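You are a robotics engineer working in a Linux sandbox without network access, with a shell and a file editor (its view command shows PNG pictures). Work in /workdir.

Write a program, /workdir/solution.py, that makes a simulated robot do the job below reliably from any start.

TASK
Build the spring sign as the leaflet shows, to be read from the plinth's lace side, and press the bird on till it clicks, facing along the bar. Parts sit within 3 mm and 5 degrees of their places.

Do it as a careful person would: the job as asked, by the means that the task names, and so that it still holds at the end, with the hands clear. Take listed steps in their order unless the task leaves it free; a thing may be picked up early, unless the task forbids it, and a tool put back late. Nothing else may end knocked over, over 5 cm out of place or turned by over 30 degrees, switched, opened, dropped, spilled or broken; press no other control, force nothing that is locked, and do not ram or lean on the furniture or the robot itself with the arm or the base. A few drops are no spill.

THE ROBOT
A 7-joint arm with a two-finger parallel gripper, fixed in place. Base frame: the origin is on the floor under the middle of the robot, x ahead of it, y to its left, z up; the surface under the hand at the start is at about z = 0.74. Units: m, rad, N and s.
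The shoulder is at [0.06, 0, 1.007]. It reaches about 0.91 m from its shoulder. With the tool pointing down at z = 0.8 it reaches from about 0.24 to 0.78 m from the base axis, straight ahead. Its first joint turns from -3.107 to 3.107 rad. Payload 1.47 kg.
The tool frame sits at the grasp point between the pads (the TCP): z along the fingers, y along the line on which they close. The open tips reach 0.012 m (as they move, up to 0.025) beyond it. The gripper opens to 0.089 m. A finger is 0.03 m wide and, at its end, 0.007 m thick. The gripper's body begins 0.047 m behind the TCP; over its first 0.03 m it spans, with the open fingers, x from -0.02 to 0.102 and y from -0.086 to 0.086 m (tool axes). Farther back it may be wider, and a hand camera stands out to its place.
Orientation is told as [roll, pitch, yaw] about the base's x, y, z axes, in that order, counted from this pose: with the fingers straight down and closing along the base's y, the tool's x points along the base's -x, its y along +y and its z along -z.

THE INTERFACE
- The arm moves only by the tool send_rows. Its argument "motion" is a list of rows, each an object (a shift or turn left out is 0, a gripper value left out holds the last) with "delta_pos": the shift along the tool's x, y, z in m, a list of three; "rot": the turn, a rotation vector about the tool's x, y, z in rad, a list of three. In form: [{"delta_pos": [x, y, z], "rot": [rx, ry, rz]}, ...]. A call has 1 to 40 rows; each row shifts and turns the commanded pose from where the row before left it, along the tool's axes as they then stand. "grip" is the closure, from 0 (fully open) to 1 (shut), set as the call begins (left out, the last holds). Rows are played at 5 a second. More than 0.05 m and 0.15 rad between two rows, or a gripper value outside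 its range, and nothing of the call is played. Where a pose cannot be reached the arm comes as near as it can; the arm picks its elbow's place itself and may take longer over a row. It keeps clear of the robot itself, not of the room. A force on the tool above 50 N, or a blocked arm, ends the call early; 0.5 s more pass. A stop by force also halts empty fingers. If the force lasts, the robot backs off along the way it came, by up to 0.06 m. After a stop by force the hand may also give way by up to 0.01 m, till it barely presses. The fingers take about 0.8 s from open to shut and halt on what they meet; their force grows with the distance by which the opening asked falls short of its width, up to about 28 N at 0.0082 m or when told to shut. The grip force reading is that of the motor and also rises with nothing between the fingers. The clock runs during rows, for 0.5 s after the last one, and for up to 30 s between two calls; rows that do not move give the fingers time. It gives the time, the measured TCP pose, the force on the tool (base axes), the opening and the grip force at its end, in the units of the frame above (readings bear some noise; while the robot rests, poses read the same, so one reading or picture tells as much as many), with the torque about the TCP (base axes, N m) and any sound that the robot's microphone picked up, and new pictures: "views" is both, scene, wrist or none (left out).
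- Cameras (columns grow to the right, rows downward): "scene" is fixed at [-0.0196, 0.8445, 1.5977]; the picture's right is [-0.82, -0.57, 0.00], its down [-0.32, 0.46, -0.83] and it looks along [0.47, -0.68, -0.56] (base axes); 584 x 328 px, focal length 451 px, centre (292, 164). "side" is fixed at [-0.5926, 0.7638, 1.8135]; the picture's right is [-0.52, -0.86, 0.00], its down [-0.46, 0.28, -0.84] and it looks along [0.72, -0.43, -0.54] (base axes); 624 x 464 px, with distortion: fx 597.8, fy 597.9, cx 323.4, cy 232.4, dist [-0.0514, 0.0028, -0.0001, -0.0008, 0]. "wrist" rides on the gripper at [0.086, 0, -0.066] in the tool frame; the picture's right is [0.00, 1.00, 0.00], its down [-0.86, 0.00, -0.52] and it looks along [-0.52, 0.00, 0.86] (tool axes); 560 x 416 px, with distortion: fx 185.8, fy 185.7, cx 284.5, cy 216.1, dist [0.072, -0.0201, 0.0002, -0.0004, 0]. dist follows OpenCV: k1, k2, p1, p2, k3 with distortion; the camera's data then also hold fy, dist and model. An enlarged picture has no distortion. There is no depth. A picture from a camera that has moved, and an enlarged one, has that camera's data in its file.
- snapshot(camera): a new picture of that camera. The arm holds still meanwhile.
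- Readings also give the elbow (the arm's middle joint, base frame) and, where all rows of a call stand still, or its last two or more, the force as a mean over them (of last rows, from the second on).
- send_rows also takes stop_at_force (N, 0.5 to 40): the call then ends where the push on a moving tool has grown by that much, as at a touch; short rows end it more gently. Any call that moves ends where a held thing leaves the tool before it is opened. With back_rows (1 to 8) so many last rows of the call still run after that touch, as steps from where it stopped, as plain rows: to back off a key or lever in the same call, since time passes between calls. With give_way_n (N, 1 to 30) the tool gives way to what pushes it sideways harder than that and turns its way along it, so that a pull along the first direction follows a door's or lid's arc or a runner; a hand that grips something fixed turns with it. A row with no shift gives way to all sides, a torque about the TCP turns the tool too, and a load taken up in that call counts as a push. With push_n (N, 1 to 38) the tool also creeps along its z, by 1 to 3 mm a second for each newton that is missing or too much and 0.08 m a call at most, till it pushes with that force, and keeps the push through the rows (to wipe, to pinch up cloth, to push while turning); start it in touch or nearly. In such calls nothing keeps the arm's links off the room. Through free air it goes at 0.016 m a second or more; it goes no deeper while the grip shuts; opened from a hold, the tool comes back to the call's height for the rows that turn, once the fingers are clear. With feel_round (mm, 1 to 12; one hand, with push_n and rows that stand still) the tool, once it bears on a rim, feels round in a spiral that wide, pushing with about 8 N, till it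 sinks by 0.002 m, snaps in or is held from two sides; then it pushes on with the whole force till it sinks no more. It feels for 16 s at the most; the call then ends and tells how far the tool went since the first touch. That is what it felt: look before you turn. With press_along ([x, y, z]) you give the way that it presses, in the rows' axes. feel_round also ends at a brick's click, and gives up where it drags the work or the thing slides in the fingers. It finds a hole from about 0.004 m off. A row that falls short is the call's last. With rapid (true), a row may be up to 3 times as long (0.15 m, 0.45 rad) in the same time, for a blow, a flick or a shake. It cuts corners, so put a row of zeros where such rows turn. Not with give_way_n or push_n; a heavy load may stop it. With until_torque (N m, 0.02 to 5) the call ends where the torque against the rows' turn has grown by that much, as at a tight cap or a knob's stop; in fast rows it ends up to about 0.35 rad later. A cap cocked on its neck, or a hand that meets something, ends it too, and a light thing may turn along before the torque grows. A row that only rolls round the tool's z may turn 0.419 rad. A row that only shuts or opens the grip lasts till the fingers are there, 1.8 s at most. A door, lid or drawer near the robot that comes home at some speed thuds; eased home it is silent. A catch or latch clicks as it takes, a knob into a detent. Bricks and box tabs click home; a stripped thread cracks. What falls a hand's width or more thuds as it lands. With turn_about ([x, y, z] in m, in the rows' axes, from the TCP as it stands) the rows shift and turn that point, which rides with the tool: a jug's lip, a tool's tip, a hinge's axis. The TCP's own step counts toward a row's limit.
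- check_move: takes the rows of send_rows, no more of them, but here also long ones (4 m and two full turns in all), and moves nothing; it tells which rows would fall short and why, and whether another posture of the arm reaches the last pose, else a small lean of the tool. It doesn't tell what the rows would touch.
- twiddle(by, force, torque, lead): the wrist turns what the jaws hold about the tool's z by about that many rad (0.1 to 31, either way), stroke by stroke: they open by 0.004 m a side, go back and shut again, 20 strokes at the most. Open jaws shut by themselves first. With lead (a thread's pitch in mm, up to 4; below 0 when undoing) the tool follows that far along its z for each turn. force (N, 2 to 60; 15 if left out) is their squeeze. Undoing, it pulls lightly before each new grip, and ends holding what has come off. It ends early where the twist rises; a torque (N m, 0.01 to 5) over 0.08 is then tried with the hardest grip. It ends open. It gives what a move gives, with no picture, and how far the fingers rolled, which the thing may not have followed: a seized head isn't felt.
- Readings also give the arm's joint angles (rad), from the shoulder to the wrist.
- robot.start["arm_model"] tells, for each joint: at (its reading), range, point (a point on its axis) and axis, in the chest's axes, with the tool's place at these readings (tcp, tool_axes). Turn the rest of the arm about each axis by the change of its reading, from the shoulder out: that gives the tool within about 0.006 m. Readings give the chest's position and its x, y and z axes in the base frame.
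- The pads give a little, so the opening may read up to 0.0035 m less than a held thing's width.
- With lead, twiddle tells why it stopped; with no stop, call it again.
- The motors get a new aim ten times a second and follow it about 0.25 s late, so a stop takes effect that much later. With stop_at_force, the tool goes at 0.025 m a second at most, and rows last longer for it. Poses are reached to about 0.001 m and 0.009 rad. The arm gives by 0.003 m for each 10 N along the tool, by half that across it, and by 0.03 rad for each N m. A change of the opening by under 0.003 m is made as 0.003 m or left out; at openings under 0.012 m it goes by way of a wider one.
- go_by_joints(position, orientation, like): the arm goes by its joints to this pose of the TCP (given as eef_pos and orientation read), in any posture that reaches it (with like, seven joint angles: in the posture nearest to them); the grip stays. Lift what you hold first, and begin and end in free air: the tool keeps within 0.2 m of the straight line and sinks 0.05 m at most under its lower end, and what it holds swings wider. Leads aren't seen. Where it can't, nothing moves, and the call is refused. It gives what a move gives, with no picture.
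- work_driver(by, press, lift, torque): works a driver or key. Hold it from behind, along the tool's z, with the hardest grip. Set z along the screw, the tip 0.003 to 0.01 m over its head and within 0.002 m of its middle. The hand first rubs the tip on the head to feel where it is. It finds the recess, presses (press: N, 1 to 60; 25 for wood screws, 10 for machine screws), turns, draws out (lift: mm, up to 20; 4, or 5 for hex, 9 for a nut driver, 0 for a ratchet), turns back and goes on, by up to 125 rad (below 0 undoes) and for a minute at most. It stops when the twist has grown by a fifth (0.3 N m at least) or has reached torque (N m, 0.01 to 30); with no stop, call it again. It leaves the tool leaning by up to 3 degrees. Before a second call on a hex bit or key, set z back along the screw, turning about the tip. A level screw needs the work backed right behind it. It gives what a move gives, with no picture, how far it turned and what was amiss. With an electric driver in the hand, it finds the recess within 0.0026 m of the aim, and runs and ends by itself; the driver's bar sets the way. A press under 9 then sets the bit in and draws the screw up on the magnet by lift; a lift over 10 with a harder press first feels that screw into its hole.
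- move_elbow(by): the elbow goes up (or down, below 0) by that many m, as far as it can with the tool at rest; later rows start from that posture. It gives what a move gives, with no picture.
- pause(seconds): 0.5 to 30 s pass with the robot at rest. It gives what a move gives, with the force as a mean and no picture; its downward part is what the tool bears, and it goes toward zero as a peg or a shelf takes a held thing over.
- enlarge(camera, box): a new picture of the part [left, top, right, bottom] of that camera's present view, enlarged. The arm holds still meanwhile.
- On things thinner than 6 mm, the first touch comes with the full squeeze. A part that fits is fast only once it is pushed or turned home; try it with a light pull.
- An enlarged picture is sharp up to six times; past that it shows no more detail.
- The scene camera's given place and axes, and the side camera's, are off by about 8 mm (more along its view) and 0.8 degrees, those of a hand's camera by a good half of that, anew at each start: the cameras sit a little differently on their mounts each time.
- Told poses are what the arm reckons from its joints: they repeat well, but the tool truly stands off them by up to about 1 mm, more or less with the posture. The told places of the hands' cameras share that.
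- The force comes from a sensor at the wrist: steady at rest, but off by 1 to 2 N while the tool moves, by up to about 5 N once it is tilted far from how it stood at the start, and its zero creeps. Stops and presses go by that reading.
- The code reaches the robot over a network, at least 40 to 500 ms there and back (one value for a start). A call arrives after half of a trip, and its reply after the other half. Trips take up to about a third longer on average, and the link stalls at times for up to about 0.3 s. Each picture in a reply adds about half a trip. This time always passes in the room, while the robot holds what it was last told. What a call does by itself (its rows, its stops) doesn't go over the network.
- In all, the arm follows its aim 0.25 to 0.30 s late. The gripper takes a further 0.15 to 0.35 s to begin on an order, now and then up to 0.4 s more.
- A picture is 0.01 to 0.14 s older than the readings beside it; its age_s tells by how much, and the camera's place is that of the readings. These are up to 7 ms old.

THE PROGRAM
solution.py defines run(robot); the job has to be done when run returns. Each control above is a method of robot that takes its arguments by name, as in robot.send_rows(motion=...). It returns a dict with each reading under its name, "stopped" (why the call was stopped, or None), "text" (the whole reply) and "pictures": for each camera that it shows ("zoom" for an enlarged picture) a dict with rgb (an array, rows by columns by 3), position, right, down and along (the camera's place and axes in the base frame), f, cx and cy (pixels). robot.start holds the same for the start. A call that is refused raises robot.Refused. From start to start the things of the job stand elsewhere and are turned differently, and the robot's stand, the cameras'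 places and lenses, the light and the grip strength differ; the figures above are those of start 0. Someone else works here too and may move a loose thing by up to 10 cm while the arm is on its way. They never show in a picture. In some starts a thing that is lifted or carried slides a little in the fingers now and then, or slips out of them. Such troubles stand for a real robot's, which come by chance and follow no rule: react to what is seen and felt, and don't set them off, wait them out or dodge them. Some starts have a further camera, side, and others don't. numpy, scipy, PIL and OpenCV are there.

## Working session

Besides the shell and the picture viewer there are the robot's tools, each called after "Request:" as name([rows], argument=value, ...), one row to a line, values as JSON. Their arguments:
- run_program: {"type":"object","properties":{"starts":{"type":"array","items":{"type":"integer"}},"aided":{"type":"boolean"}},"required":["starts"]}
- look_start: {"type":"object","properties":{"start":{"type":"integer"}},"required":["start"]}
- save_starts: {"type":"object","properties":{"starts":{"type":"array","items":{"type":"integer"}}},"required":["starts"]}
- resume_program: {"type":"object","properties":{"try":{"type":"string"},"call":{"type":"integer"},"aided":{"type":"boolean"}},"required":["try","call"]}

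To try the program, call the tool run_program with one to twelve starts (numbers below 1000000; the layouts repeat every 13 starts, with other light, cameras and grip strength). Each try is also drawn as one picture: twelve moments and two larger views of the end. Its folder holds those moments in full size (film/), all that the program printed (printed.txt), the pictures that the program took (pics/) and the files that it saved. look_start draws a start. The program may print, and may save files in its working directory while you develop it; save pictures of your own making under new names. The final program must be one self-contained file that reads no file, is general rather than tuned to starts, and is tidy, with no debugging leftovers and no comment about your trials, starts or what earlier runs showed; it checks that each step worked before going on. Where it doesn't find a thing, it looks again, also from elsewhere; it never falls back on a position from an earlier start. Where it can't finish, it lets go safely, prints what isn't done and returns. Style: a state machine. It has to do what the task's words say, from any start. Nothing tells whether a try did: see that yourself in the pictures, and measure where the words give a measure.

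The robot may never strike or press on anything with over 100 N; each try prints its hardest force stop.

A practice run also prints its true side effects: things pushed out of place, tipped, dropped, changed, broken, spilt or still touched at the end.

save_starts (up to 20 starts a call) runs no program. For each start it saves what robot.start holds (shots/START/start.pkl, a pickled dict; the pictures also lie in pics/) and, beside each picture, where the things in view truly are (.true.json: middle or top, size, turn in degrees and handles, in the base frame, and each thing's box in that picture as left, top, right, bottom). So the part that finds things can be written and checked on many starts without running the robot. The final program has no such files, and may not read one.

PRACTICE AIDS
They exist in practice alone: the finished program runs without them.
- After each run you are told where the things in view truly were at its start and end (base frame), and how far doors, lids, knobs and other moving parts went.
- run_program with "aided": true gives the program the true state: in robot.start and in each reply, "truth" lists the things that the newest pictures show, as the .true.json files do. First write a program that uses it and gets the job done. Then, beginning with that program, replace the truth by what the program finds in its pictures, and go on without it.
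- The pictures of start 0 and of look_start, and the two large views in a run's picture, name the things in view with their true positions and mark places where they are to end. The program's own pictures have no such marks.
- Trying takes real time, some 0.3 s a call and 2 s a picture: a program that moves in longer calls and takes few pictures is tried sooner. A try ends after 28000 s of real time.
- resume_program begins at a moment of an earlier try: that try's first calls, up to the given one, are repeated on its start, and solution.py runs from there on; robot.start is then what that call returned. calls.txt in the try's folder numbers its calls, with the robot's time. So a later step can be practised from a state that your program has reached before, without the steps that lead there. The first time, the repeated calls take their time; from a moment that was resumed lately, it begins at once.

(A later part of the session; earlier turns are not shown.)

```bash
cd /workdir && sed -n 1,330p dev/h_machine.py
```

```text
# ---------------------------------------------------------------- the state machine

class State(Enum):
    SURVEY = "find the plinth and the table"
    CALIBRATE = "measure the camera's mount and find the lace side"
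    TAKE_STOCK = "see where every thing is now"
    CHOOSE = "choose the next part in the leaflet's order"
    LOCATE = "look at that part closely"
    PLAN = "choose a grasp, and where to leave the part"
    APPROACH = "go over the part and see that it is still there"
    GRIP = "take the part and lift it"
    CARRY = "bring the part over where it is to go"
    SET_DOWN = "put the part on the table"
    LINE_UP = "line the part up over its place"
    STRAIGHTEN = "straighten a part that sits askew in its place"
    HOOK_ON = "get both ends of the bar over the posts"
    SINK = "lower the part into its place"
    PRESS_ON = "press the bird on till it clicks"
    BACK_OUT = "lift the part off a rim, to try again"
    LET_GO = "open and draw back"
    VERIFY = "see that the part sits in its place"
    INSPECT = "look the whole sign over"
    RECOVER = "get clear after trouble"
    FINISH = "let go, draw back and tell what is left"


TABLE_LEVEL = 0.74
OVERVIEW = [(0.46, 0.27), (0.66, 0.17), (0.66, -0.17), (0.46, -0.27), (0.46, 0.0)]
OVERVIEW_HEIGHT = 1.04
NEARLY_KNOWN = np.array([1.5 * MM, 1.5 * MM, 0.3 * MM, 0.001, 0.001, 0.02])
NEARLY_SEATED = np.array([3 * MM, 3 * MM, 3 * MM, 0.05, 0.05, 0.05])
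AIMS = np.array([(0, 0), (0, 0), (1.5, 0), (-1.5, 0), (0, 1.5), (0, -1.5), (2, 2), (-2, -2), (2, -2), (-2, 2)]) * MM
HARDEST_PRESS = 38
FRESH_STARTS = (State.TAKE_STOCK, State.PLAN, State.RECOVER)
PATIENCE = 30    # so many fresh starts may go by before one more part is fitted


def station(x, y):
    """A tool pose high over the table, with the camera looking straight down."""
    return within_reach(frame((x, y, OVERVIEW_HEIGHT), tool_axes(0, 0.54)))


class SignBuilder:
    """Each state is a method that does one step, checks it, and gives the next state."""

    def __init__(self, robot):
        self.arm = Arm(robot)
        self.plinth = Thing("plinth", PLINTH, [])
        self.leaflet = Thing("leaflet", LEAFLET, ["white"], heart=(0, 0.03, 0.045))
        self.holder = Thing("post holder", HOLDER, ["brown"], likenesses=HALF_TURNS)
        self.letters = [letter_part(name, slot) for slot, name in enumerate(LETTERS)]
        self.posts = [post_part("left post", 0), post_part("right post", 1)]
        self.bar = bar_part()
        self.bird = bird_part(self.bar)
        self.parts = [*self.letters, *self.posts, self.bar, self.bird]
        self.things = [self.plinth, self.leaflet, self.bar, self.holder, *self.letters, *self.posts, self.bird]
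        self.level, self.table, self.views = TABLE_LEVEL, None, []
        self.part = self.move = self.held = self.idle_force = None
        self.calibrated = self.bar_has_room = False
        self.tries = self.most_fitted = self.overviews = self.sinkings = self.bar_shifts = 0
        self.inspected, self.doubted = [], set()

    def run(self, state=State.SURVEY):
        while state is not State.FINISH and self.tries < PATIENCE:
            note("state", self, state)
            self.tries += state in FRESH_STARTS
            try:
                state = getattr(self, state.name.lower())()
            except (Trouble, self.arm.robot.Refused) as trouble:
                print(f"Trouble while trying to {state.value}: {trouble}")
                note("trouble", self, state.name, trouble, self.arm.tool)
                state = State.RECOVER
            if len(self.fitted()) > self.most_fitted:
                self.most_fitted, self.tries = len(self.fitted()), 0
        self.finish()

    def fitted(self):
        return [part for part in self.parts if part.fitted]

    # ---- moving

    def bodies(self, *but):
        return [thing.body for thing in self.things if thing.pose is not None and thing not in but]

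    def ways_to(self, goal, headroom):
        """The clear ways to the pose, and those of them that the joints can follow."""
        arm, holding = self.arm, self.held is not None
        ways = list(routes(arm, goal, self.bodies(self.part) if holding else self.bodies(), self.level + headroom,
                           (self.part.shape, self.held) if holding else None))
        return ways, (way for way in ways if arm.kinematics.can_follow(way, arm.joints))

    def unwind(self):
        """Go high over the near side of the table, and bring the joints back to their usual posture there."""
        ways, smooth = self.ways_to(station(*OVERVIEW[-1]), 0.15)
        if ways:
            self.arm.follow(next(smooth, ways[0]))
            self.arm.unwind()
        note("unwound", self, self.arm.joints)

    def travel(self, goal, headroom=0.1):
        """Go to the pose over the things on the table."""
        arm = self.arm
        way = next(self.ways_to(goal, headroom)[1], None)
        if way is None or self.held is None and arm.twist()[0] > 2:
            self.unwind()
            way = next(self.ways_to(goal, headroom)[1], None)
        if way is None:
            raise Trouble("no clear way")
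        note("from", self)
        arm.follow(way)
        arm.elbow_up()
        note("went", self, goal)
        if self.held is not None:
            self.part.pose = arm.tool @ self.held
        if apart(arm.tool, goal)[0] > 12 * MM or apart(arm.tool, goal)[1] > 0.1:
            raise Trouble("the arm fell short")

    def open_wide(self):
        if self.held is None and self.arm.opening < FULL_OPENING - 5 * MM:
            self.arm.open_to(FULL_OPENING)

    def pose_for(self, end):
        """The tool's pose that puts the held part at that pose."""
        return end @ inv(self.held)

    def place_of(self, part):
        return self.plinth.pose @ part.place

    def seat_for(self, part):
        """Where the part can go in now: at its place, but for the bird, which follows the bar's peg."""
        place = self.place_of(part)
        return frame(apply(self.bar.pose, BAR_HEIGHT * UP), place[:3, :3]) if part is self.bird else place

    def is_lodged(self, part):
        """Whether the part is in its hole or on its peg, straight or not."""
        x, y, z = apply(inv(self.place_of(part)), part.pose[:3, 3])
        return np.hypot(x, y) < 10 * MM and abs(z) < 0.6 * part.sink and lean_of(part.pose) < 0.2

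    def sits_well(self, part):
        middle = frame(part.shape.middle)
        distance, angle = min((apart(self.place_of(part) @ turn @ middle, part.pose @ middle)
                               for turn in part.likenesses), key=lambda gap: gap[1])
        if part.shape is POST:
            return distance < 3 * MM and lean_of(part.pose) < 1.6 * DEG
        return distance < 2.7 * MM and angle < 4 * DEG and (part is not self.bird or self.arm.clicks > 0)

    # ---- looking

    def overview(self):
        """Whole pictures of the table from high above it, from somewhat other places each time."""
        shift = 0.04 * (self.overviews > 0) * rot((0, 0, 2.4 * self.overviews)) @ X_AXIS
        self.overviews, self.views = self.overviews + 1, []
        self.open_wide()
        for spot in OVERVIEW:
            with suppress(Trouble):
                self.travel(station(*(spot + shift[:2])), 0.15)
                self.views.append(self.arm.look())
        if len(self.views) < 3:
            raise Trouble("too few views of the table")

    def close_view(self, shape, pose, hiders, direction, margin=25 * MM):
        """An enlarged picture of the shape from about that direction, past the hiders; None if there is no such view."""
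        tool = viewpoint(self.arm, apply(pose, shape.middle), unit(direction), 0.21 + 0.3 * shape.radius,
                         self.bodies(), self.level + 0.11, hiders)
        if tool is None:
            return None
        self.travel(tool)
        return self.look_at(shape, pose, margin)

    def views_from_front(self, shape, pose, hiders):
        self.open_wide()
        views = [self.close_view(shape, pose, hiders, self.plinth.pose[:3, :3] @ (side, -0.7, 1)) for side in (0.6, -0.6)]
        if not any(views):
            raise Trouble("no view from the front")
        return [view for view in views if view]

    def look_at(self, shape, pose, margin=8 * MM):
        corners = np.array(list(product(*zip(shape.lo - margin, shape.hi + margin))))
        return self.arm.look(apply(pose, corners))

    def look_closely(self, part, pose, margin=8 * MM):
        """Enlarged pictures of the part at that pose, and of its details."""
        return [self.look_at(shape, pose, margin) for shape in (part.shape, *part.details)]

    def shows(self, thing, views):
        """How well the thing shows in the views where it is believed to be."""
        heart = apply(thing.pose, thing.heart)
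        return likeness(thing, thing.pose, windows_at(thing, heart, views, self.bodies(thing)))

    def find(self, thing, views):
        """Look for the thing in the views.  Gives its lead over any other way that it might lie."""
        if thing in self.parts:
            thing.pose = self.place_of(thing)
            if self.shows(thing, views) > 0.3 and self.measure_seat(thing, views) > 0.7 and self.shows(thing, views) > 0.45:
                return 1.0
        thing.pose = None
        if thing in self.posts and self.find_in_holder(thing, views):
            return 1.0
        found = search(thing, views, self.bodies(), self.table)
        if not found or found[0][0] < 0.25:
            return 0.0
        best, thing.pose = found[0]
        return best - max((score for score, pose in found if not same_pose(thing, thing.pose, pose, 0.01, 0.5)), default=0)

    def find_in_holder(self, post, views):
        if self.holder.pose is None:
            return False
        taken = [other.pose for other in self.posts if other.pose is not None]
        for seat in sorted((self.holder.pose @ seat for seat in HOLDER_SEATS), key=lambda T: np.hypot(*T[:2, 3])):
            if all(apart(seat, pose)[0] > 15 * MM for pose in taken):
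                post.pose, support = fit(POST, seat, views, ON_TABLE * (0.3, 0.3, 1, 10, 10, 0.001),
                                         others=self.bodies(post))
                if support > 0.4 and self.shows(post, views) > 0.35:
                    return True
        post.pose = None
        return False

    def move_plinth(self, pose):
        """Take that as the plinth's pose; what is fitted goes along with it."""
        for thing in self.fitted():
            thing.pose = pose @ inv(self.plinth.pose) @ thing.pose
        self.plinth.pose = pose

    def track_plinth(self, views):
        """Correct the plinth's pose by the views.  False if it doesn't show there."""
        guesses = [self.plinth.pose @ frame((x * MM, y * MM, 0)) for x in (0, 4, -4) for y in (0, 4, -4)]
        posts = self.posts if all(post.fitted for post in self.posts) else []
        pose, support = fit_from(PLINTH_AND_POSTS if posts else PLINTH, guesses, views,
                                 NEARLY_KNOWN * (2, 2, 1, 1, 1, 1), 0.8, others=self.bodies(self.plinth, *posts))
        note("base", self, support, inv(self.plinth.pose) @ pose)
        if support > 0.6:
            self.move_plinth(pose)
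        return support > 0.6

    def gauge_hold(self):
        """Measure how the part sits in the fingers.  Gives the pictures."""
        part, tool = self.part, self.arm.tool
        if self.arm.opening < 5 * MM:
            raise Trouble(f"the {part.name} isn't between the fingers")
        views = self.look_closely(part, tool @ self.held, 12 * MM)
        note("data", self, "hold", views, self.held)
        pose, support = fit_held(part, self.held, views)
        note("hold", self, views[-1], pose, support)
        if support < 0.5:
            raise Trouble(f"the {part.name} doesn't show as it should in the fingers")
        self.held, part.pose = inv(tool) @ pose, pose
        return views

    def measure_seat(self, part, views):
        """Take the part to be at its place, or proud or leaning there, and measure it.  Gives the support."""
        place = self.place_of(part)
        root = raised(place, PLINTH_TOP - HOLE_DEPTH - part.place[2, 3])
        guesses = [raised(place, share * part.sink) for share in (0, 0.25, 0.5, 0.75, 1)]
        guesses += [root @ turned(x * DEG, y * DEG) @ inv(root) @ place for x, y in product((0, 2.3, -2.3), repeat=2)][1:]
        doubt = NEARLY_SEATED * (1, 1, 1, 1, 1, 0.001 if part.shape is POST else 1)
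        part.pose, support = fit_from(part.shape, guesses, views, doubt, 0.8, others=self.bodies(part))
        return support

    def has_gone(self, thing, view):
        """Whether the view shows that the thing is no longer where it was."""
        hidden = view.covered(self.bodies(thing)) | ~view.clear_of_hand
        shown = np.concatenate([view.mask(colour)[(view.outline(prisms, thing.pose) > 0) & ~hidden]
                                for colour, prisms in thing.painted.items()])
        return len(shown) > 120 and shown.mean() < 0.25

    # ---- the states: getting to know the table

    def survey(self):
        self.overview()
        self.arm.camera.balance(np.vstack([view.raw for view in self.views]))
        score, pose, view = find_plinth(self.views, self.level)
        if score < 0.5:
            raise Trouble("the plinth doesn't show")
        self.plinth.pose, _ = fit(PLINTH, pose, [view], ON_TABLE, (6, 4, 3, 2))
        self.table = Table(self.views, self.level)
        self.find(self.leaflet, self.views)
        return State.CALIBRATE

    def calibrate(self):
        camera, views, mount = self.arm.camera, [], self.arm.camera.mount
        top = apply(self.plinth.pose, PLINTH_TOP * UP)
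        along = wrap(2 * (yaw_of(self.plinth.pose) - bearing_of(top) + np.pi / 2)) / 2 + bearing_of(top) - np.pi / 2
        for turn, tilt, slant, distance in ((-1.2, 0, 0.55, 0.3), (0, 0, 0.3, 0.26), (0.5, 0.5, 0, 0.28),
                                            (1.57, 0.6, -0.25, 0.27), (2.64, -0.3, 0.6, 0.3), (3.14, 0, 0.3, 0.26)):
            axes = tool_axes(along + turn, tilt)
            eye = top + distance * rot((0, 0, along + turn)) @ rot((0, slant, 0)) @ UP
            with suppress(Trouble):
                self.travel(within_reach(frame(eye - axes @ camera.mount[:3, 3], axes)), 0.15)
                views.append(self.look_at(*self.plinth.body, 15 * MM))
        if len(views) < 4:
            raise Trouble("too few views of the plinth")
        pose, support = fit(PLINTH, self.plinth.pose, views, np.array([0.01, 0.01, 0.001, 0.001, 0.001, 0.1]),
                            (12, 12, 8, 5, 3, 2, 1, 0.6), mount_doubt=MOUNT_DOUBT)
        shares = [lace_share(pose @ turn, views + self.views) for turn in HALF_TURNS]
        note("calibrated", self, support, shares, pose)
        if support < 0.85 or shares == [None, None]:
            camera.mount = mount
            raise Trouble("the views of the plinth don't agree")
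        self.plinth.pose = pose @ HALF_TURNS[np.argmax([0.3 if share is None else share for share in shares])]
        self.level = self.table.level = pose[2, 3]
        self.leaflet.pose, self.calibrated = None, True
        return State.TAKE_STOCK

    def take_stock(self):
        if not self.views:
            self.overview()
        views, self.views = self.views, []
        note("data", self, "stock", views, None)
        if not self.track_plinth(views):
            self.refind_plinth(views)
        loose = [thing for thing in self.things[1:] if not thing.fitted and (self.held is None or thing is not self.part)]
        for thing in loose:
            if thing.pose is not None and self.shows(thing, views) < 0.4:
                thing.pose = None
        for thing in loose:
            if thing.pose is None:
                lead = self.find(thing, views)
                note("found", self, thing, lead)
        return State.CHOOSE if self.held is None else State.CARRY

    def refind_plinth(self, views):
        _, pose, _ = find_plinth(views, self.level)
        pose = min((pose @ turn for turn in HALF_TURNS), key=lambda T: apart(T, self.plinth.pose)[1])
        self.move_plinth(fit(PLINTH, pose, views, ON_TABLE, (6, 4, 3, 2))[0])
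        if not self.track_plinth(views):
            raise Trouble("the plinth doesn't show")

    # ---- the states: taking a part
```

```bash
cd /workdir && sed -n 331,620p dev/h_machine.py; cat dev/z_note.py; cat dev/lib2.py; cat dev/ed.py; cat mkresume.py; cat nt
```

```text
    def choose(self):
        part = self.part = next((part for part in self.parts if not part.fitted), None)
        if part in (self.bar, None) and self.inspected != self.fitted():
            return State.INSPECT
        if part is None:
            return State.FINISH
        if not self.bar_has_room and self.bar.pose is not None:
            self.bar_has_room = self.bar_shifts > 2 or self.plan_room_for_bar() is None
            if not self.bar_has_room:
                part = self.part = self.bar
                self.bar_shifts += 1
        if part.pose is None:
            return State.TAKE_STOCK
        return State.VERIFY if self.is_lodged(part) else State.LOCATE

    def plan_room_for_bar(self):
        """A move of the bar away from the plinth, if the letters would bar the way to it later."""
        later = [(part.shape, self.plinth.pose @ part.place) for part in self.letters + self.posts]
        later += self.bodies(self.bar, *self.letters, *self.posts)
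        return plan_shift(self.bar, self.bodies(self.bar), later, self.table, self.arm.kinematics)

    def locate(self):
        part, views = self.part, []
        self.open_wide()
        inward = unit((SHOULDER - part.pose[:3, 3]) * (1, 1, 0))
        face = part.pose[:3, 1] * np.sign(part.pose[:3, 1] @ inward)
        upright = lean_of(part.pose) < 0.3 and part.shape is not POST
        for turn in (-40, 40, 140, -140):
            direction = rot((0, 0, turn * DEG)) @ (face if upright else inward) * 0.8 + UP
            view = self.close_view(*part.body, self.bodies(part), direction)
            views += [view] * (view is not None)
            if len(views) < 2:
                continue
            note("data", self, "locate", views, part.pose)
            lead = self.find(part, views)
            note("located", self, views, lead)
            if part.pose is None:
                return State.TAKE_STOCK
            if lead > 0.06:
                return State.VERIFY if self.is_lodged(part) else State.PLAN
        return State.TAKE_STOCK

    def plan(self):
        part = self.part
        if part is self.bar and not self.bar_has_room:
            self.move = self.plan_room_for_bar()
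            self.bar_has_room = self.move is None
        else:
            self.move = plan_move(part, self.seat_for(part), self.bodies(part), self.table, self.arm.kinematics,
                                  direct=self.is_lodged(part))
        note("planned", self)
        return State.APPROACH if self.move else State.TAKE_STOCK

    def approach(self):
        part, move = self.part, self.move
        self.travel(raised(move.start @ move.grasp.entry, LIFT + 10 * MM))
        views = self.look_closely(part, move.start)
        note("data", self, "hover", views, move.start)
        part.pose, support = fit(part.shape, move.start, views, NEARLY_KNOWN, others=self.bodies(part))
        note("hover", self, views[0], part.pose, support)
        if support < 0.4 or self.shows(part, views[:1]) < 0.4:
            raise Trouble(f"the {part.name} isn't where it was")
        wide = self.arm.look()
        note("data", self, "wide", [wide], None)
        for thing in (self.bar, self.holder, self.bird, *self.letters):
            near = thing.pose is not None and apart(thing.pose, part.pose)[0] < 0.15 + thing.shape.radius
            if near and not thing.fitted and (thing, part) not in self.doubted and self.has_gone(thing, wide):
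                self.doubted.add((thing, part))
                raise Trouble(f"the {thing.name} isn't where it was")
        return State.GRIP

    def grip(self):
        arm, part, grasp = self.arm, self.part, self.move.grasp
        entry = part.pose @ grasp.entry
        arm.open_to(grasp.opening)
        arm.settle(raised(entry, LIFT))
        if arm.touch(entry, 5, 5 * MM):
            raise Trouble(f"the hand met something on its way down to the {part.name}")
        arm.settle(entry)
        arm.open_to(0)
        note("closed", self, entry)
        if abs(arm.opening - grasp.width) > 4 * MM:
            raise Trouble(f"the fingers didn't close on the {part.name} as they should")
        self.held = inv(arm.tool) @ part.pose if grasp.entry is grasp.tool else inv(grasp.tool)
        self.sinkings = 0
        if self.move.final and self.is_lodged(part):
            return State.STRAIGHTEN
        arm.glide(raised(arm.tool, LIFT), 10 * MM)
        self.gauge_hold()
        return State.CARRY

    # ---- the states: leaving a part

    def aim_at(self, place):
        """End the move at the place, turned the way that was planned."""
        move = self.move
        move.end = min((place @ turn for turn in self.part.likenesses), key=lambda T: apart(T, move.end)[1])

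    def carry(self):
        part, move, bodies = self.part, self.move, self.bodies(self.part)
        if move.final:
            self.aim_at(self.seat_for(part))
        if plan_leaving(move.grasp, self.held, [move.end], bodies, self.level, self.arm.kinematics) is None:
            self.plan_aside()
        goal = self.pose_for(self.lookout())
        self.travel(goal, 0.1 if apart(self.arm.tool, goal)[0] > 0.1 else 0.02)
        return State.LINE_UP if move.final else State.SET_DOWN

    def lookout(self):
        """Where the held part waits over its goal, so that the camera sees both."""
        part, move = self.part, self.move
        above = raised(move.end, 25 * MM + part.sink * move.final)
        if part is self.bar and move.final:
            return shifted(above, 50 * MM * (above @ inv(self.held))[:3, 0] - 80 * MM * self.plinth.pose[:3, 1])
        return above

    def plan_aside(self):
        """Change the move, so that the held part is put on the table."""
        part, move, bodies = self.part, self.move, self.bodies(self.part)
        end = plan_leaving(move.grasp, self.held, rest_poses(part, part.rests, bodies, self.table), bodies,
                           self.level, self.arm.kinematics)
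        note("aside", self, end)
        if end is None:
            raise Trouble(f"no room to put the {part.name} down")
        move.end, move.final = end, False

    def set_down(self):
        arm, end = self.arm, self.move.end
        self.gauge_hold()
        arm.settle(self.pose_for(raised(end, 6 * MM)), tolerance=MM)
        touched = arm.touch(raised(arm.tool, -12 * MM), 2.5, 2 * MM)
        note("sunk", self, end)
        if not touched:
            raise Trouble(f"the {self.part.name} didn't meet the table")
        self.part.pose = end
        return State.LET_GO

    def line_up(self):
        arm, part, move = self.arm, self.part, self.move
        views = self.gauge_hold()
        if part is self.bird:
            self.track_bar()
            arm.clicks = 0
        elif not self.track_plinth(views[:1]):
            raise Trouble("the plinth isn't where it was")
        self.aim_at(self.seat_for(part))
        if part is self.bar:
            arm.glide(self.pose_for(raised(move.end, part.sink + 25 * MM)))
        above = shifted(move.end, np.r_[AIMS[self.sinkings], part.sink + (4 if part is self.bar else 7) * MM])
        arm.settle(self.pose_for(above), self.held[None, :3, 3])
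        note("lined", self, views[0], above)
        self.idle_force = arm.force
        return State.HOOK_ON if part is self.bar else State.SINK

    def straighten(self):
        self.idle_force = self.arm.force
        self.aim_at(self.place_of(self.part))
        self.arm.settle(self.pose_for(raised(self.move.end, self.proud_by() + MM)), self.held[None, :3, 3], 0.8 * MM)
        note("sunk", self, self.move.end)
        return State.SINK

    def track_bar(self):
        views = self.look_closely(self.bar, self.bar.pose)
        pose, support = fit(*self.bar.body, views, NEARLY_KNOWN * (2, 2, 2, 1, 1, 1), others=self.bodies(self.bar))
        note("bar", self, support, inv(self.bar.pose) @ pose)
        note("pic", self, views[1], (BAR, pose))
        if support < 0.6:
            raise Trouble("the bar isn't where it was")
        self.bar.pose = pose

    def proud_by(self):
        """How far the held part is above its place."""
        return (self.arm.tool @ self.held)[2, 3] - self.move.end[2, 3]

    def hook_on(self):
        arm, idle_torque = self.arm, self.arm.torque
        for _ in range(6):
            arm.glide(raised(arm.tool, -1.7 * MM))
            if np.linalg.norm(arm.torque - idle_torque) > 0.25 or arm.force[2] - self.idle_force[2] > 4:
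                note("sunk", self, self.move.end)
                return State.BACK_OUT
        return State.SINK

    def sink(self):
        arm, part = self.arm, self.part
        touched = arm.touch(raised(arm.tool, -self.proud_by() - 11 * MM), 5)
        note("sunk", self, self.move.end)
        slack = (7 if part.shape is POST else 3) * MM
        if touched and self.proud_by() > (slack if part is self.bird else 1.5 * MM):
            arm.press(8, **({"feel_round": 3} if part is not self.bar and self.proud_by() > slack else {}))
            note("felt", self, self.move.end)
        if not touched or self.proud_by() > slack:
            return State.BACK_OUT
        if part is self.bird:
            return State.PRESS_ON
        arm.ease_off(self.upright(), self.idle_force)
        return State.LET_GO

    def upright(self):
        """The tool's pose with the held part at the end of its move."""
        return self.pose_for(self.move.end)

    def back_out(self):
        self.arm.glide(raised(self.arm.tool, self.part.sink + 25 * MM - self.proud_by()), 5 * MM)
        self.sinkings += 1
        if self.sinkings == len(AIMS):
            self.plan_aside()
        return State.CARRY

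    def press_on(self):
        arm = self.arm
        for _ in range(25):
            if arm.clicks or arm.force[2] - self.idle_force[2] > HARDEST_PRESS:
                break
            arm.bear_down(self.upright(), 3 * MM)
            note("pushed", self, self.move.end)
        arm.ease_off(self.upright(), self.idle_force)
        note("eased", self, self.move.end)
        return State.LET_GO

    def let_go(self):
        arm = self.arm
        self.held, self.part.pose = None, self.move.end
        arm.open_to(self.move.grasp.opening)
        arm.glide(raised(arm.tool, LIFT + 10 * MM), 10 * MM)
        return State.CHOOSE

    def verify(self):
        part = self.part
        views = self.views_from_front(*part.body, self.bodies(part))
        self.track_plinth(views)
        note("data", self, "verify", views, None)
        support = self.measure_seat(part, views)
        note("verified", self, views, support, part, self.place_of(part))
        part.fitted = support > 0.45 and self.sits_well(part)
        if part.fitted or support > 0.55:
            return State.CHOOSE if part.fitted else State.PLAN
        part.pose = None
        return State.TAKE_STOCK

    # ---- the states: trouble, and the end

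    def inspect(self):
        views = self.views_from_front(PLINTH_AND_POSTS, self.plinth.pose, [])
        self.track_plinth(views)
        note("data", self, "inspect", views, None)
        for part in self.fitted():
            pose, support = part.pose, self.measure_seat(part, views)
            note("verified", self, [], support, part, self.place_of(part))
            sound, part.pose = support > 0.45 and self.sits_well(part), pose
            if not sound and (part, self.most_fitted) not in self.doubted:
                self.doubted.add((part, self.most_fitted))
                self.part = part
                return State.VERIFY
        self.inspected = self.fitted()
        return State.CHOOSE

    def recover(self):
        arm = self.arm
        if self.held is not None and arm.opening < 5 * MM:
            self.held = self.part.pose = None
        if self.held is None and arm.opening < FULL_OPENING - 5 * MM:
            arm.open_to(max(arm.opening + 12 * MM, self.move.grasp.opening))
        arm.glide(within_reach(raised(arm.tool, max(self.level + 0.2 - arm.tool[2, 3], 0.03))), 10 * MM)
        self.views = []
        return State.TAKE_STOCK if self.calibrated else State.SURVEY

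    def finish(self):
        arm = self.arm
        if self.held is not None:
            with suppress(Trouble, arm.robot.Refused):
                self.plan_aside()
                self.carry()
            with suppress(Trouble, arm.robot.Refused):
                arm.touch(raised(arm.tool, self.level - arm.tool[2, 3]), 3)
            self.held = None
            arm.open_to(self.move.grasp.opening)
        with suppress(Trouble, arm.robot.Refused):
            self.travel(station(*OVERVIEW[-1]), 0.15)
        missing = [part.name for part in self.parts if not part.fitted]
        print("Not done: " + ", ".join(missing) + "." if missing else "The sign is built.")


def run(robot):
    SignBuilder(robot).run()


np.set_printoptions(suppress=True,linewidth=200,precision=1)
import time as _time, pickle as _pickle
_n=[0];_t0=_time.time()
def _six(T): return '(%s | %s)'%(' '.join('%.1f'%v for v in T[:3,3]*1e3),' '.join('%.1f'%v for v in rotvec(T[:3,:3])/DEG))
def _draw(view,items,tag):
    im=view.raw[...,::-1].copy()
    for shape,pose in items:
        X,_,o=shape.edges_seen(apply(inv(pose),view.pose[:3,3]))
        if not len(X): continue
        W=apply(pose,X);h=view.hidden(W,[])
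        for u,oo in zip(view.project(W[~h]),o[~h]):
            x,y=int(round(u[0])),int(round(u[1]))
            if 0<=x<im.shape[1] and 0<=y<im.shape[0]: im[y:y+2,x:x+2]=(0,255,0) if oo else (255,255,0)
    _n[0]+=1;cv2.imwrite('d%03d_%s.jpg'%(_n[0],tag.replace(' ','_')),im,[1,88]);return _n[0]
_calls=[0];_cost=[0]
def _dump(b):
    d={k:v for k,v in b.__dict__.items() if k in('level','table','calibrated','bar_has_room','troubles','overviews','sinkings','held','idle_force')}
    d['table']=None if b.table is None else dict(b.table.__dict__)
    d['things']=[(t.pose,t.fitted,getattr(t,'picks',0)) for t in b.things];d['cam']=dict(b.arm.camera.__dict__);d['kin']=dict(b.arm.kinematics.__dict__)
    d['part']=None if b.part is None else b.things.index(b.part)
    d['move']=None if b.move is None else (dict(b.move.grasp.__dict__),b.move.start,b.move.end,b.move.final)
    d['arm']=(b.arm.tool,b.arm.joints,b.arm.opening);d['all']={k:v for k,v in b.__dict__.items() if isinstance(v,(bool,int,float))}
    return d
class _Counted:
    def __init__(s,r): s._r=r;s.start=r.start;s.Refused=r.Refused
    def __getattr__(s,k):
        f=getattr(s._r,k)
        def g(**kw):
            _calls[0]+=1;return f(**kw)
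        return g
def run(robot):
    SignBuilder(_Counted(robot)).run()
_states={}
def note(what,b,*a):
    if what=='cost': _cost[0]=a[0];return
    if what=='state':
        _states[_calls[0]]=(a[0].name,_dump(b));_pickle.dump(_states,open('states.pkl','wb'));return
    if what=='data':
        V=[(cv2.imencode('.jpg',v.raw[...,::-1],[1,97,cv2.IMWRITE_JPEG_SAMPLING_FACTOR,cv2.IMWRITE_JPEG_SAMPLING_FACTOR_444])[1],v.f,v.centre,v.tool,v.opening) for v in a[1]]
        with open('data.pkl','ab') as f: _pickle.dump((a[0],_calls[0],V,a[2],_dump(b)),f)
        return
    if what=='from': b._from=b.arm.tool;return
    p=b.part;n=p.name if p else '';arm=b.arm;s=''
    if what=='calibrated': s='sup %.2f lace %s plinth %s'%(a[0],a[1],_six(a[2]))
    elif what=='found': n=a[0].name;s='lead %.2f %s'%(a[1],_six(a[0].pose) if a[0].pose is not None else None)
    elif what=='located':
        s='lead %.2f %s'%(a[1],_six(p.pose) if p.pose is not None else None)
        for v in a[0][-2:]: s+=' #%d'%_draw(v,[p.body] if p.pose is not None else [],'loc_'+n)
    elif what=='planned':
        m=b.move;s='none' if m is None else 'w%d final %s cost %.1f tilt %d>%d end %s'%(m.grasp.width/MM,m.final,_cost[0],np.arccos(max(-1,min(1,-(m.start@m.grasp.entry)[2,2])))/DEG,np.arccos(max(-1,min(1,-(m.end@m.grasp.tool)[2,2])))/DEG,_six(m.end))
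    elif what=='hover': s='sup %.2f like %.2f d %s #%d'%(a[2],b.shows(p,[a[0]]),_six(inv(b.move.start)@a[1]),_draw(a[0],[(p.shape,a[1])],'hover_'+n))
    elif what=='closed': s='w %.1f err %s F %s q %s'%(arm.opening/MM,_six(inv(a[0])@arm.tool),arm.force,arm.joints)
    elif what=='hold': s='sup %.2f w %.1f d %s #%d'%(a[2],arm.opening/MM,_six(inv(arm.tool@b.held)@a[1]),_draw(a[0],[(p.shape,a[1]),b.plinth.body],'hold_'+n))
    elif what=='lined': s='off %s'%(_six(inv(a[1])@arm.tool@b.held))
    elif what=='went':
        d=apart(arm.tool,a[0])
        if d[0]<.005 and d[1]<.03 and abs(arm.joints[2])<.8: return
        s='short %.0f mm %.2f q %s to %s'%(d[0]*1e3,d[1],arm.joints,_six(a[0]))
    elif what in('sunk','felt','pushed','eased'): s='off %s F %s %s %s'%(_six(inv(a[0])@arm.tool@b.held),arm.force,(arm.stopped or '')[:40],[l[:150] for l in arm.told.split('\n') if l.split(':')[0] not in('clock','eef_pos','orientation','wrist_force','mean force','wrist_torque','grip_width','gripper_force','joint angles','elbow','chest position','chest axes','joints allow a turn about the tool\'s z of') and 'stopped' not in l and l.strip()] or '')
    elif what=='verified':
        p=a[2];n=p.name;s='sup %.2f off %s'%(a[1],_six(inv(frame(p.shape.middle))@inv(a[3])@p.pose@frame(p.shape.middle)))
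        for v in a[0]: s+=' #%d'%_draw(v,[p.body],'ver_'+n)
    elif what=='pic': s='#%d'%_draw(a[0],a[1:],'pic_'+n)
    elif what=='trouble': s='%s %s at %s from %s w %.1f'%(a[0],a[1],_six(a[2]),_six(getattr(b,'_from',a[2])),arm.opening/MM)
    else: s=' '.join(_six(x) if getattr(x,'shape',0)==(4,4) else '%.2f'%x if isinstance(x,float) else '#%d'%_draw(x,[p.body] if p and p.pose is not None else [],what) if isinstance(x,View) else str(x) for x in a)
    with open('notes.txt','a') as f: f.write('%3d c%d %s %s: %s\n'%(_time.time()-_t0,_calls[0],what,n,s))
import glob,pickle,sys,time,io
def note(*a): pass
for _f in sorted(glob.glob('/workdir/dev/[a-h]_*.py')): exec(compile(open(_f).read(),_f,'exec'))
sys.path.insert(0,'/workdir')
from mont import mont
np.set_printoptions(suppress=True,linewidth=200,precision=2)
def six(T): return '(%s | %s)'%(' '.join('%.1f'%v for v in T[:3,3]*1e3),' '.join('%.1f'%v for v in rotvec(T[:3,:3])/DEG))
class FakeRobot:
    class Refused(Exception): pass
    def __init__(s,start): s.start=pickle.load(open(f'/workdir/shots/{start%13}/start.pkl','rb'))
_B={}
def restore(d,start=0,b=None):
    if b is None:
        if 'b' not in _B: _B['b']=SignBuilder(FakeRobot(start))
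        b=_B['b']
    for k in('level','calibrated','bar_has_room','troubles','overviews','sinkings','held','idle_force'):
        if k in d: setattr(b,k,d[k])
    if d['table'] is not None: b.table=Table.__new__(Table);b.table.__dict__.update(d['table'])
    for t,(p,f,n) in zip(b.things,d['things']): t.pose,t.fitted,t.picks=p,f,n
    b.arm.camera.__dict__.update(d['cam']);b.arm.kinematics.__dict__.update(d['kin'])
    b.part=None if d['part'] is None else b.things[d['part']]
    if d['move'] is not None:
        g=Grasp.__new__(Grasp);g.__dict__.update(d['move'][0]);b.move=Move(g,*d['move'][1:])
    if 'arm' in d: b.arm.tool,b.arm.joints,b.arm.opening=d['arm']
    return b
def records(run,start):
    f=open(f'/workdir/runs/{run}_start{start}/data.pkl','rb')
    while True:
        try: yield pickle.load(f)
        except EOFError: return
def views_of(V,b):
    return [View({'rgb':cv2.imdecode(j,1)[...,::-1].copy(),'f':f,'cx':c[0]+.5,'cy':c[1]+.5},t,o,b.arm.camera) for j,f,c,t,o in V]
def draw(view,items,scale=1):
    im=np.clip(view.raw,0,255).astype(np.uint8)[...,::-1].copy()
    if scale!=1: im=cv2.resize(im,None,fx=scale,fy=scale,interpolation=cv2.INTER_CUBIC)
    for shape,pose in items:
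        X,_,o=shape.edges_seen(apply(inv(pose),view.pose[:3,3]))
        if not len(X): continue
        W=apply(pose,X);h=view.hidden(W,[])
        for u,oo in zip((view.project(W[~h])+.5)*scale-.5,o[~h]):
            x,y=int(round(u[0])),int(round(u[1]))
            if 0<=x<im.shape[1] and 0<=y<im.shape[0]: im[y:y+2,x:x+2]=(0,255,0) if oo else (255,255,0)
    return im
def sub(path,a,b,cnt=1):
    s=open(path).read()
    assert a in s,(path,a[:60])
    open(path,'w').write(s.replace(a,b,cnt))
def between(path,a,b,new):
    s=open(path).read();i=s.index(a);j=s.index(b,i) if b else len(s)
    open(path,'w').write(s[:i]+new+s[j:])
"""mkresume.py RUN START CALL [state]: dev build that takes up the builder's state of that moment."""
import sys,pickle,base64,subprocess,zlib
run,start,call=sys.argv[1],sys.argv[2],int(sys.argv[3])
S=pickle.load(open(f'/workdir/runs/{run}_start{start}/states.pkl','rb'))
if call not in S: print([(k,v[0]) for k,v in S.items() if abs(k-call)<25]);sys.exit(1)
name,d=S[call];name=sys.argv[4] if len(sys.argv)>4 else name
extra=sys.argv[5] if len(sys.argv)>5 else ''
open('/workdir/dev/xr.py','w').write(f'''
def run(robot):
    import base64,zlib
    d=_pickle.loads(zlib.decompress(base64.b64decode({base64.b64encode(zlib.compress(pickle.dumps(d)))!r})))
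    def init(s,robot):
        s.robot,s.clicks=robot,0;s.kinematics=Kinematics.__new__(Kinematics);s.kinematics.__dict__.update(d['kin'])
        s.camera=Camera.__new__(Camera);s.camera.__dict__.update(d['cam']);s.take(robot.pause(seconds=.5))
    Arm.__init__=init
    _calls[0]={call}
    b=SignBuilder(_Counted(robot))
    for k in('level','calibrated','bar_has_room','overviews','sinkings','held','idle_force'): setattr(b,k,d[k])
    b.__dict__.update(d.get('all',{{}}))
    b.table=Table.__new__(Table);b.table.__dict__.update(d['table'])
    for t,(p,f,n) in zip(b.things,d['things']): t.pose,t.fitted=p,f
    b.part=None if d['part'] is None else b.things[d['part']]
    if d['move'] is not None:
        g=Grasp.__new__(Grasp);g.__dict__.update(d['move'][0]);b.move=Move(g,*d['move'][1:])
    {extra}
    b.run(State.{name})
''')
subprocess.run(['/workdir/build.sh','dev/xr.py']);print(name)
#!/bin/bash
# nt run start [pattern]
grep -v -e ' went ' -e ' found ' /workdir/runs/$1_start$2/notes.txt | grep -E "${3:-.}" | sed -e 's/stopped in row \([0-9]*\): the force on the tool/touch\1/' -e 's/-0\.0/0/g' -e 's/\b0\.0\b/0/g' | cut -c1-${4:-230}
```

```bash
cd /workdir && ./nt 018 2 'calibrated|trouble' 200 | head -8; echo; ./nt 018 4 'trouble|planned' 200 | head -12; echo; ./nt 018 5 'bar' 220 | head -30; echo; ./nt 018 10 ' bar' 220 | head -30
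```

```text
 25 c23 calibrated : sup 0.36 lace [np.float64(0), None] plinth (714.3 52.1 740.8 | 0.1 0 -78.9)
 25 c23 trouble : CALIBRATE the views of the plinth don't agree at (710.9 40.1 953.6 | 114.9 138.4 -0.1) from (682.3 104.1 980.8 | 137.1 98.6 -20.7) w 88.7
 49 c49 calibrated : sup 0.98 lace [np.float64(0.9583333333333334), None] plinth (672.5 40.0 740.2 | 0 -0.1 -78.8)
128 c134 trouble R: APPROACH the bar isn't where it was at (543.8 -78.5 865.0 | -158.5 -85.0 0.2) from (452.2 -141.2 884.0 | -93.9 -135.8 -14.1) w 88.7
253 c282 trouble left post: APPROACH the left post isn't where it was at (540.9 376.8 918.8 | 166.7 -66.7 -0.5) from (464.6 335.2 935.4 | -161.4 78.9 -0.5) w 88.7
266 c305 trouble left post: APPROACH the left post isn't where it was at (542.3 377.3 919.7 | 167.1 -66.3 -0.3) from (467.8 335.7 934.4 | 161.4 -79.2 0.1) w 88.7
281 c329 trouble left post: APPROACH the left post isn't where it was at (541.5 376.6 920.3 | 166.8 -66.9 0.2) from (468.3 336.3 937.6 | -161.4 79.2 0.2) w 88.7
295 c353 trouble left post: APPROACH the left post isn't where it was at (540.3 377.6 920.3 | -167.0 66.7 -0.4) from (468.3 335.9 935.9 | 161.6 -79.3 0) w 88.7

 54 c27 planned bar: w22 final False cost 0.9 tilt 0>0 end (720.9 114.8 739.7 | 0.1 0 106.7)
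 72 c53 planned S: w44 final False cost 4.0 tilt 15>14 end (520.0 -120.0 739.7 | 0 0 -30.0)
 75 c60 trouble S: GRIP the hand met something on its way down to the S at (755.8 -271.6 776.2 | 166.4 -50.9 22.7) from (607.1 -223.1 887.3 | 154.2 -74.0 23.8) w 61.7
 89 c78 planned S: w44 final False cost 4.0 tilt 15>14 end (520.0 -120.0 739.7 | 0 0 -30.0)
 93 c84 trouble S: GRIP the hand met something on its way down to the S at (755.9 -271.1 776.4 | 166.6 -50.6 22.2) from (610.6 -276.7 872.5 | -168.8 -12.9 -52.2) w 61.7
107 c102 planned S: w44 final False cost 4.0 tilt 15>14 end (520.0 -120.0 739.7 | 0 0 -30.0)
111 c110 trouble S: GRIP the hand met something on its way down to the S at (756.1 -271.4 776.6 | 166.6 -50.2 22.1) from (611.4 -276.4 871.6 | -169.0 -12.7 -52.6) w 61.7
125 c129 planned S: w44 final False cost 4.0 tilt 15>14 end (520.0 -120.0 739.7 | 0 0 -30.0)
130 c138 trouble S: GRIP the hand met something on its way down to the S at (756.1 -271.3 776.5 | 166.4 -50.9 22.5) from (611.4 -275.6 873.1 | -169.0 -12.8 -52.5) w 61.7
145 c156 planned S: w44 final False cost 4.0 tilt 15>14 end (520.0 -120.0 739.7 | 0 0 -30.0)
149 c162 trouble S: GRIP the hand met something on its way down to the S at (756.3 -271.7 776.5 | 166.4 -50.9 22.1) from (611.4 -275.9 872.5 | -168.9 -12.8 -52.7) w 61.7
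163 c180 planned S: w44 final False cost 4.0 tilt 15>14 end (520.0 -120.0 739.7 | 0 0 -30.0)

311 c291 base bar: 0.84 (0.4 0.3 -0.3 | 0 0 -0.1)
315 c295 located bar: lead 0.15 (719.5 -92.0 740.1 | 0 0 -87.0) #62 #63
315 c295 planned bar: w22 final True cost 6.3 tilt 7>0 end (633.0 4.2 862.2 | 0.1 -0.1 -78.0)
317 c298 hover bar: sup 0.42 like 0.45 d (0.2 0.6 0.4 | 0 0 0) #64
319 c303 closed bar: w 22.8 err (0.2 -0.5 0.5 | 0.1 -0.1 0) F [-0.6  0.   0.3] q [-0.1  1.  -0.1  1.   0.   1.3  1.4]
323 c306 hold bar: sup 0.45 w 22.4 d (1.7 0.2 -3.0 | 0.1 -2.8 0.7) #65
323 c306 trouble bar: GRIP the bar doesn't show as it should in the fingers at (721.6 -92.2 841.2 | 126.9 -120.2 -7.1) from (613.6 -4.3 923.9 | -126.5 128.0 0.3) w 22.4
337 c318 base bar: 0.78 (0.2 -0.1 0.2 | 0 0 0)
342 c321 hold bar: sup 0.47 w 22.4 d (1.6 0.1 -2.6 | 0 -2.7 0.6) #66
342 c321 trouble bar: LINE_UP the bar doesn't show as it should in the fingers at (544.6 35.6 952.4 | -113.2 -139.9 0.5) from (429.4 26.1 1039.2 | -173.3 -0.3 -48.2) w 22.4
354 c333 base bar: 0.86 (0.1 -0.4 -0.3 | 0 0 -0.1)
358 c336 hold bar: sup 0.49 w 22.4 d (1.4 0.1 -2.6 | 0 -2.7 0.6) #67
358 c336 trouble bar: LINE_UP the bar doesn't show as it should in the fingers at (544.8 35.8 952.7 | -113.8 -139.3 -0.1) from (463.7 -40.6 1039.2 | -173.5 -0.1 -47.9) w 22.4
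370 c348 base bar: 0.81 (0.4 0.2 -0.1 | 0 0 0)
374 c351 hold bar: sup 0.48 w 22.0 d (1.3 0.1 -2.4 | 0 -2.6 0.6) #68
374 c351 trouble bar: LINE_UP the bar doesn't show as it should in the fingers at (544.5 35.6 951.8 | -113.5 -139.2 -0.1) from (484.1 31.6 1040.8 | -173.4 -0.1 -48.1) w 22.0
388 c363 base bar: 0.74 (-0.5 -0.2 0.3 | 0 0 0.1)
393 c366 hold bar: sup 0.17 w 22.0 d (-0.1 0.2 -0.7 | 0 0.3 0.1) #69
393 c366 trouble bar: LINE_UP the bar doesn't show as it should in the fingers at (544.8 35.9 952.3 | 113.0 139.7 -0.1) from (420.0 -6.3 1038.8 | 173.5 -0.1 47.8) w 22.0
408 c378 base bar: 0.77 (0.4 0 -0.2 | 0 0 -0.1)
413 c381 hold bar: sup 0.50 w 22.0 d (1.4 0.1 -2.2 | 0 -2.5 0.5) #70
413 c381 base bar: 0.85 (-0.4 0.5 -0.1 | 0 0 -0.1)
416 c384 lined bar: off (0.2 0.3 0.1 | 0.1 -0.1 0.3)
421 c391 sunk bar: off (-0.1 -0.3 -9.6 | -0.2 0 0.3) F [-1.   0.3  2.2]  
425 c395 hold bar: sup 0.47 w 22.0 d (-0.3 -0.7 -5.3 | -0.3 -2.1 -1.0) #71
425 c395 trouble bar: LINE_UP the bar doesn't show as it should in the fingers at (545.8 36.1 957.2 | -113.2 -137.3 -2.4) from (633.7 2.7 953.5 | -112.0 -137.4 -3.0) w 22.0
441 c408 base bar: 0.78 (0 -0.3 0.2 | 0 0 0.1)
445 c411 hold bar: sup 0.56 w 22.0 d (4.1 -1.6 -15.5 | -0.8 -5.4 -0.7) #72
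445 c411 base bar: 0.82 (0.7 0.3 0 | 0 0 -0.3)
448 c414 lined bar: off (0.4 0.2 0.1 | 0.1 -0.4 0.1)

242 c257 base bar: 0.81 (-0.1 -0.4 0.4 | 0 0 0.2)
247 c261 located bar: lead 0.06 (758.5 15.8 741.4 | 0 0 101.2) #57 #58
247 c261 planned bar: w22 final True cost 0.2 tilt 0>0 end (635.4 3.5 863.3 | 0.1 -0.2 -78.3)
248 c264 hover bar: sup 0.62 like 0.80 d (-0.3 0.6 1.1 | 0 0 -0.2) #59
251 c271 closed bar: w 21.9 err (0.1 -0.4 0 | -0.1 0 0.3) F [-0.5  0.2  0.6] q [ 0.   1.1 -0.   1.   0.   1.1  1.4]
254 c274 hold bar: sup 0.43 w 21.9 d (-2.1 0.5 -4.9 | 0.1 3.2 0.4) #60
254 c274 trouble bar: GRIP the bar doesn't show as it should in the fingers at (758.0 15.3 823.1 | 138.6 -114.7 -0.1) from (646.4 -9.0 925.6 | 157.5 -86.7 -0.2) w 21.9
267 c285 base bar: 0.79 (-0.1 0 0.4 | 0 0 0)
272 c288 hold bar: sup 0.41 w 21.9 d (-1.6 0.6 -7.3 | 0 2.5 0.2) #61
272 c288 trouble bar: LINE_UP the bar doesn't show as it should in the fingers at (546.6 37.3 933.8 | 114.1 139.1 -0.1) from (430.1 25.9 1038.8 | -173.4 -0.1 -48.1) w 21.9
286 c300 base bar: 0.78 (0.1 -0.1 -0.2 | 0 0 0)
291 c303 hold bar: sup 0.42 w 21.9 d (-0.2 0.6 -14.3 | 0.1 0.2 0.4) #62
291 c303 trouble bar: LINE_UP the bar doesn't show as it should in the fingers at (547.6 37.2 932.6 | 113.9 139.0 0.1) from (461.8 -40.4 1038.9 | -173.4 -0.4 -48.1) w 21.9
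305 c316 base bar: 0.69 (0 0.3 -0.2 | 0 0 0.1)
310 c319 hold bar: sup 0.44 w 21.9 d (-0.2 0.6 -14.3 | 0.1 0.2 0.4) #63
310 c319 trouble bar: LINE_UP the bar doesn't show as it should in the fingers at (546.9 35.4 933.6 | 114.2 138.8 0.3) from (483.5 32.2 1039.6 | -173.5 -0.3 -47.7) w 21.9
324 c331 base bar: 0.71 (0.3 -0.2 0.2 | 0 0 -0.1)
328 c334 hold bar: sup 0.42 w 21.9 d (-0.2 0.6 -14.0 | 0.1 0.3 0.4) #64
328 c334 trouble bar: LINE_UP the bar doesn't show as it should in the fingers at (546.6 36.4 933.4 | 114.1 139.0 0.6) from (420.5 -8.2 1040.1 | -173.4 0 -47.9) w 21.9
342 c346 base bar: 0.75 (-0.1 -0.2 -0.3 | 0 0 0)
347 c349 hold bar: sup 0.45 w 21.9 d (-0.1 0.6 -14.8 | 0.1 0 0.4) #65
347 c349 trouble bar: LINE_UP the bar doesn't show as it should in the fingers at (546.3 36.3 932.6 | 113.9 138.9 -0.1) from (493.6 -21.9 1040.1 | -173.4 0.1 -47.9) w 21.9
361 c362 base bar: 0.73 (0.1 0.3 0.2 | 0 0 0)
365 c365 hold bar: sup 0.45 w 21.9 d (-0.2 0.6 -14.4 | 0.1 0.1 0.4) #66
365 c365 trouble bar: LINE_UP the bar doesn't show as it should in the fingers at (547.3 36.5 933.6 | 114.1 138.9 0.1) from (449.9 38.9 1038.5 | 173.2 0.3 48.2) w 21.9
378 c377 base bar: 0.74 (0 -0.3 -0.1 | 0 0 0)
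383 c380 hold bar: sup 0.43 w 21.9 d (-0.2 0.6 -14.3 | 0.1 0.1 0.4) #67
383 c380 trouble bar: LINE_UP the bar doesn't show as it should in the fingers at (546.5 35.4 932.6 | 113.9 138.7 -0.4) from (441.5 -35.2 1038.9 | -173.4 0 -48.0) w 21.9
397 c392 base bar: 0.71 (0 0 -0.1 | 0 0 0)
402 c395 hold bar: sup 0.42 w 21.9 d (-0.2 0.6 -14.3 | 0.1 0.2 0.4) #68
```

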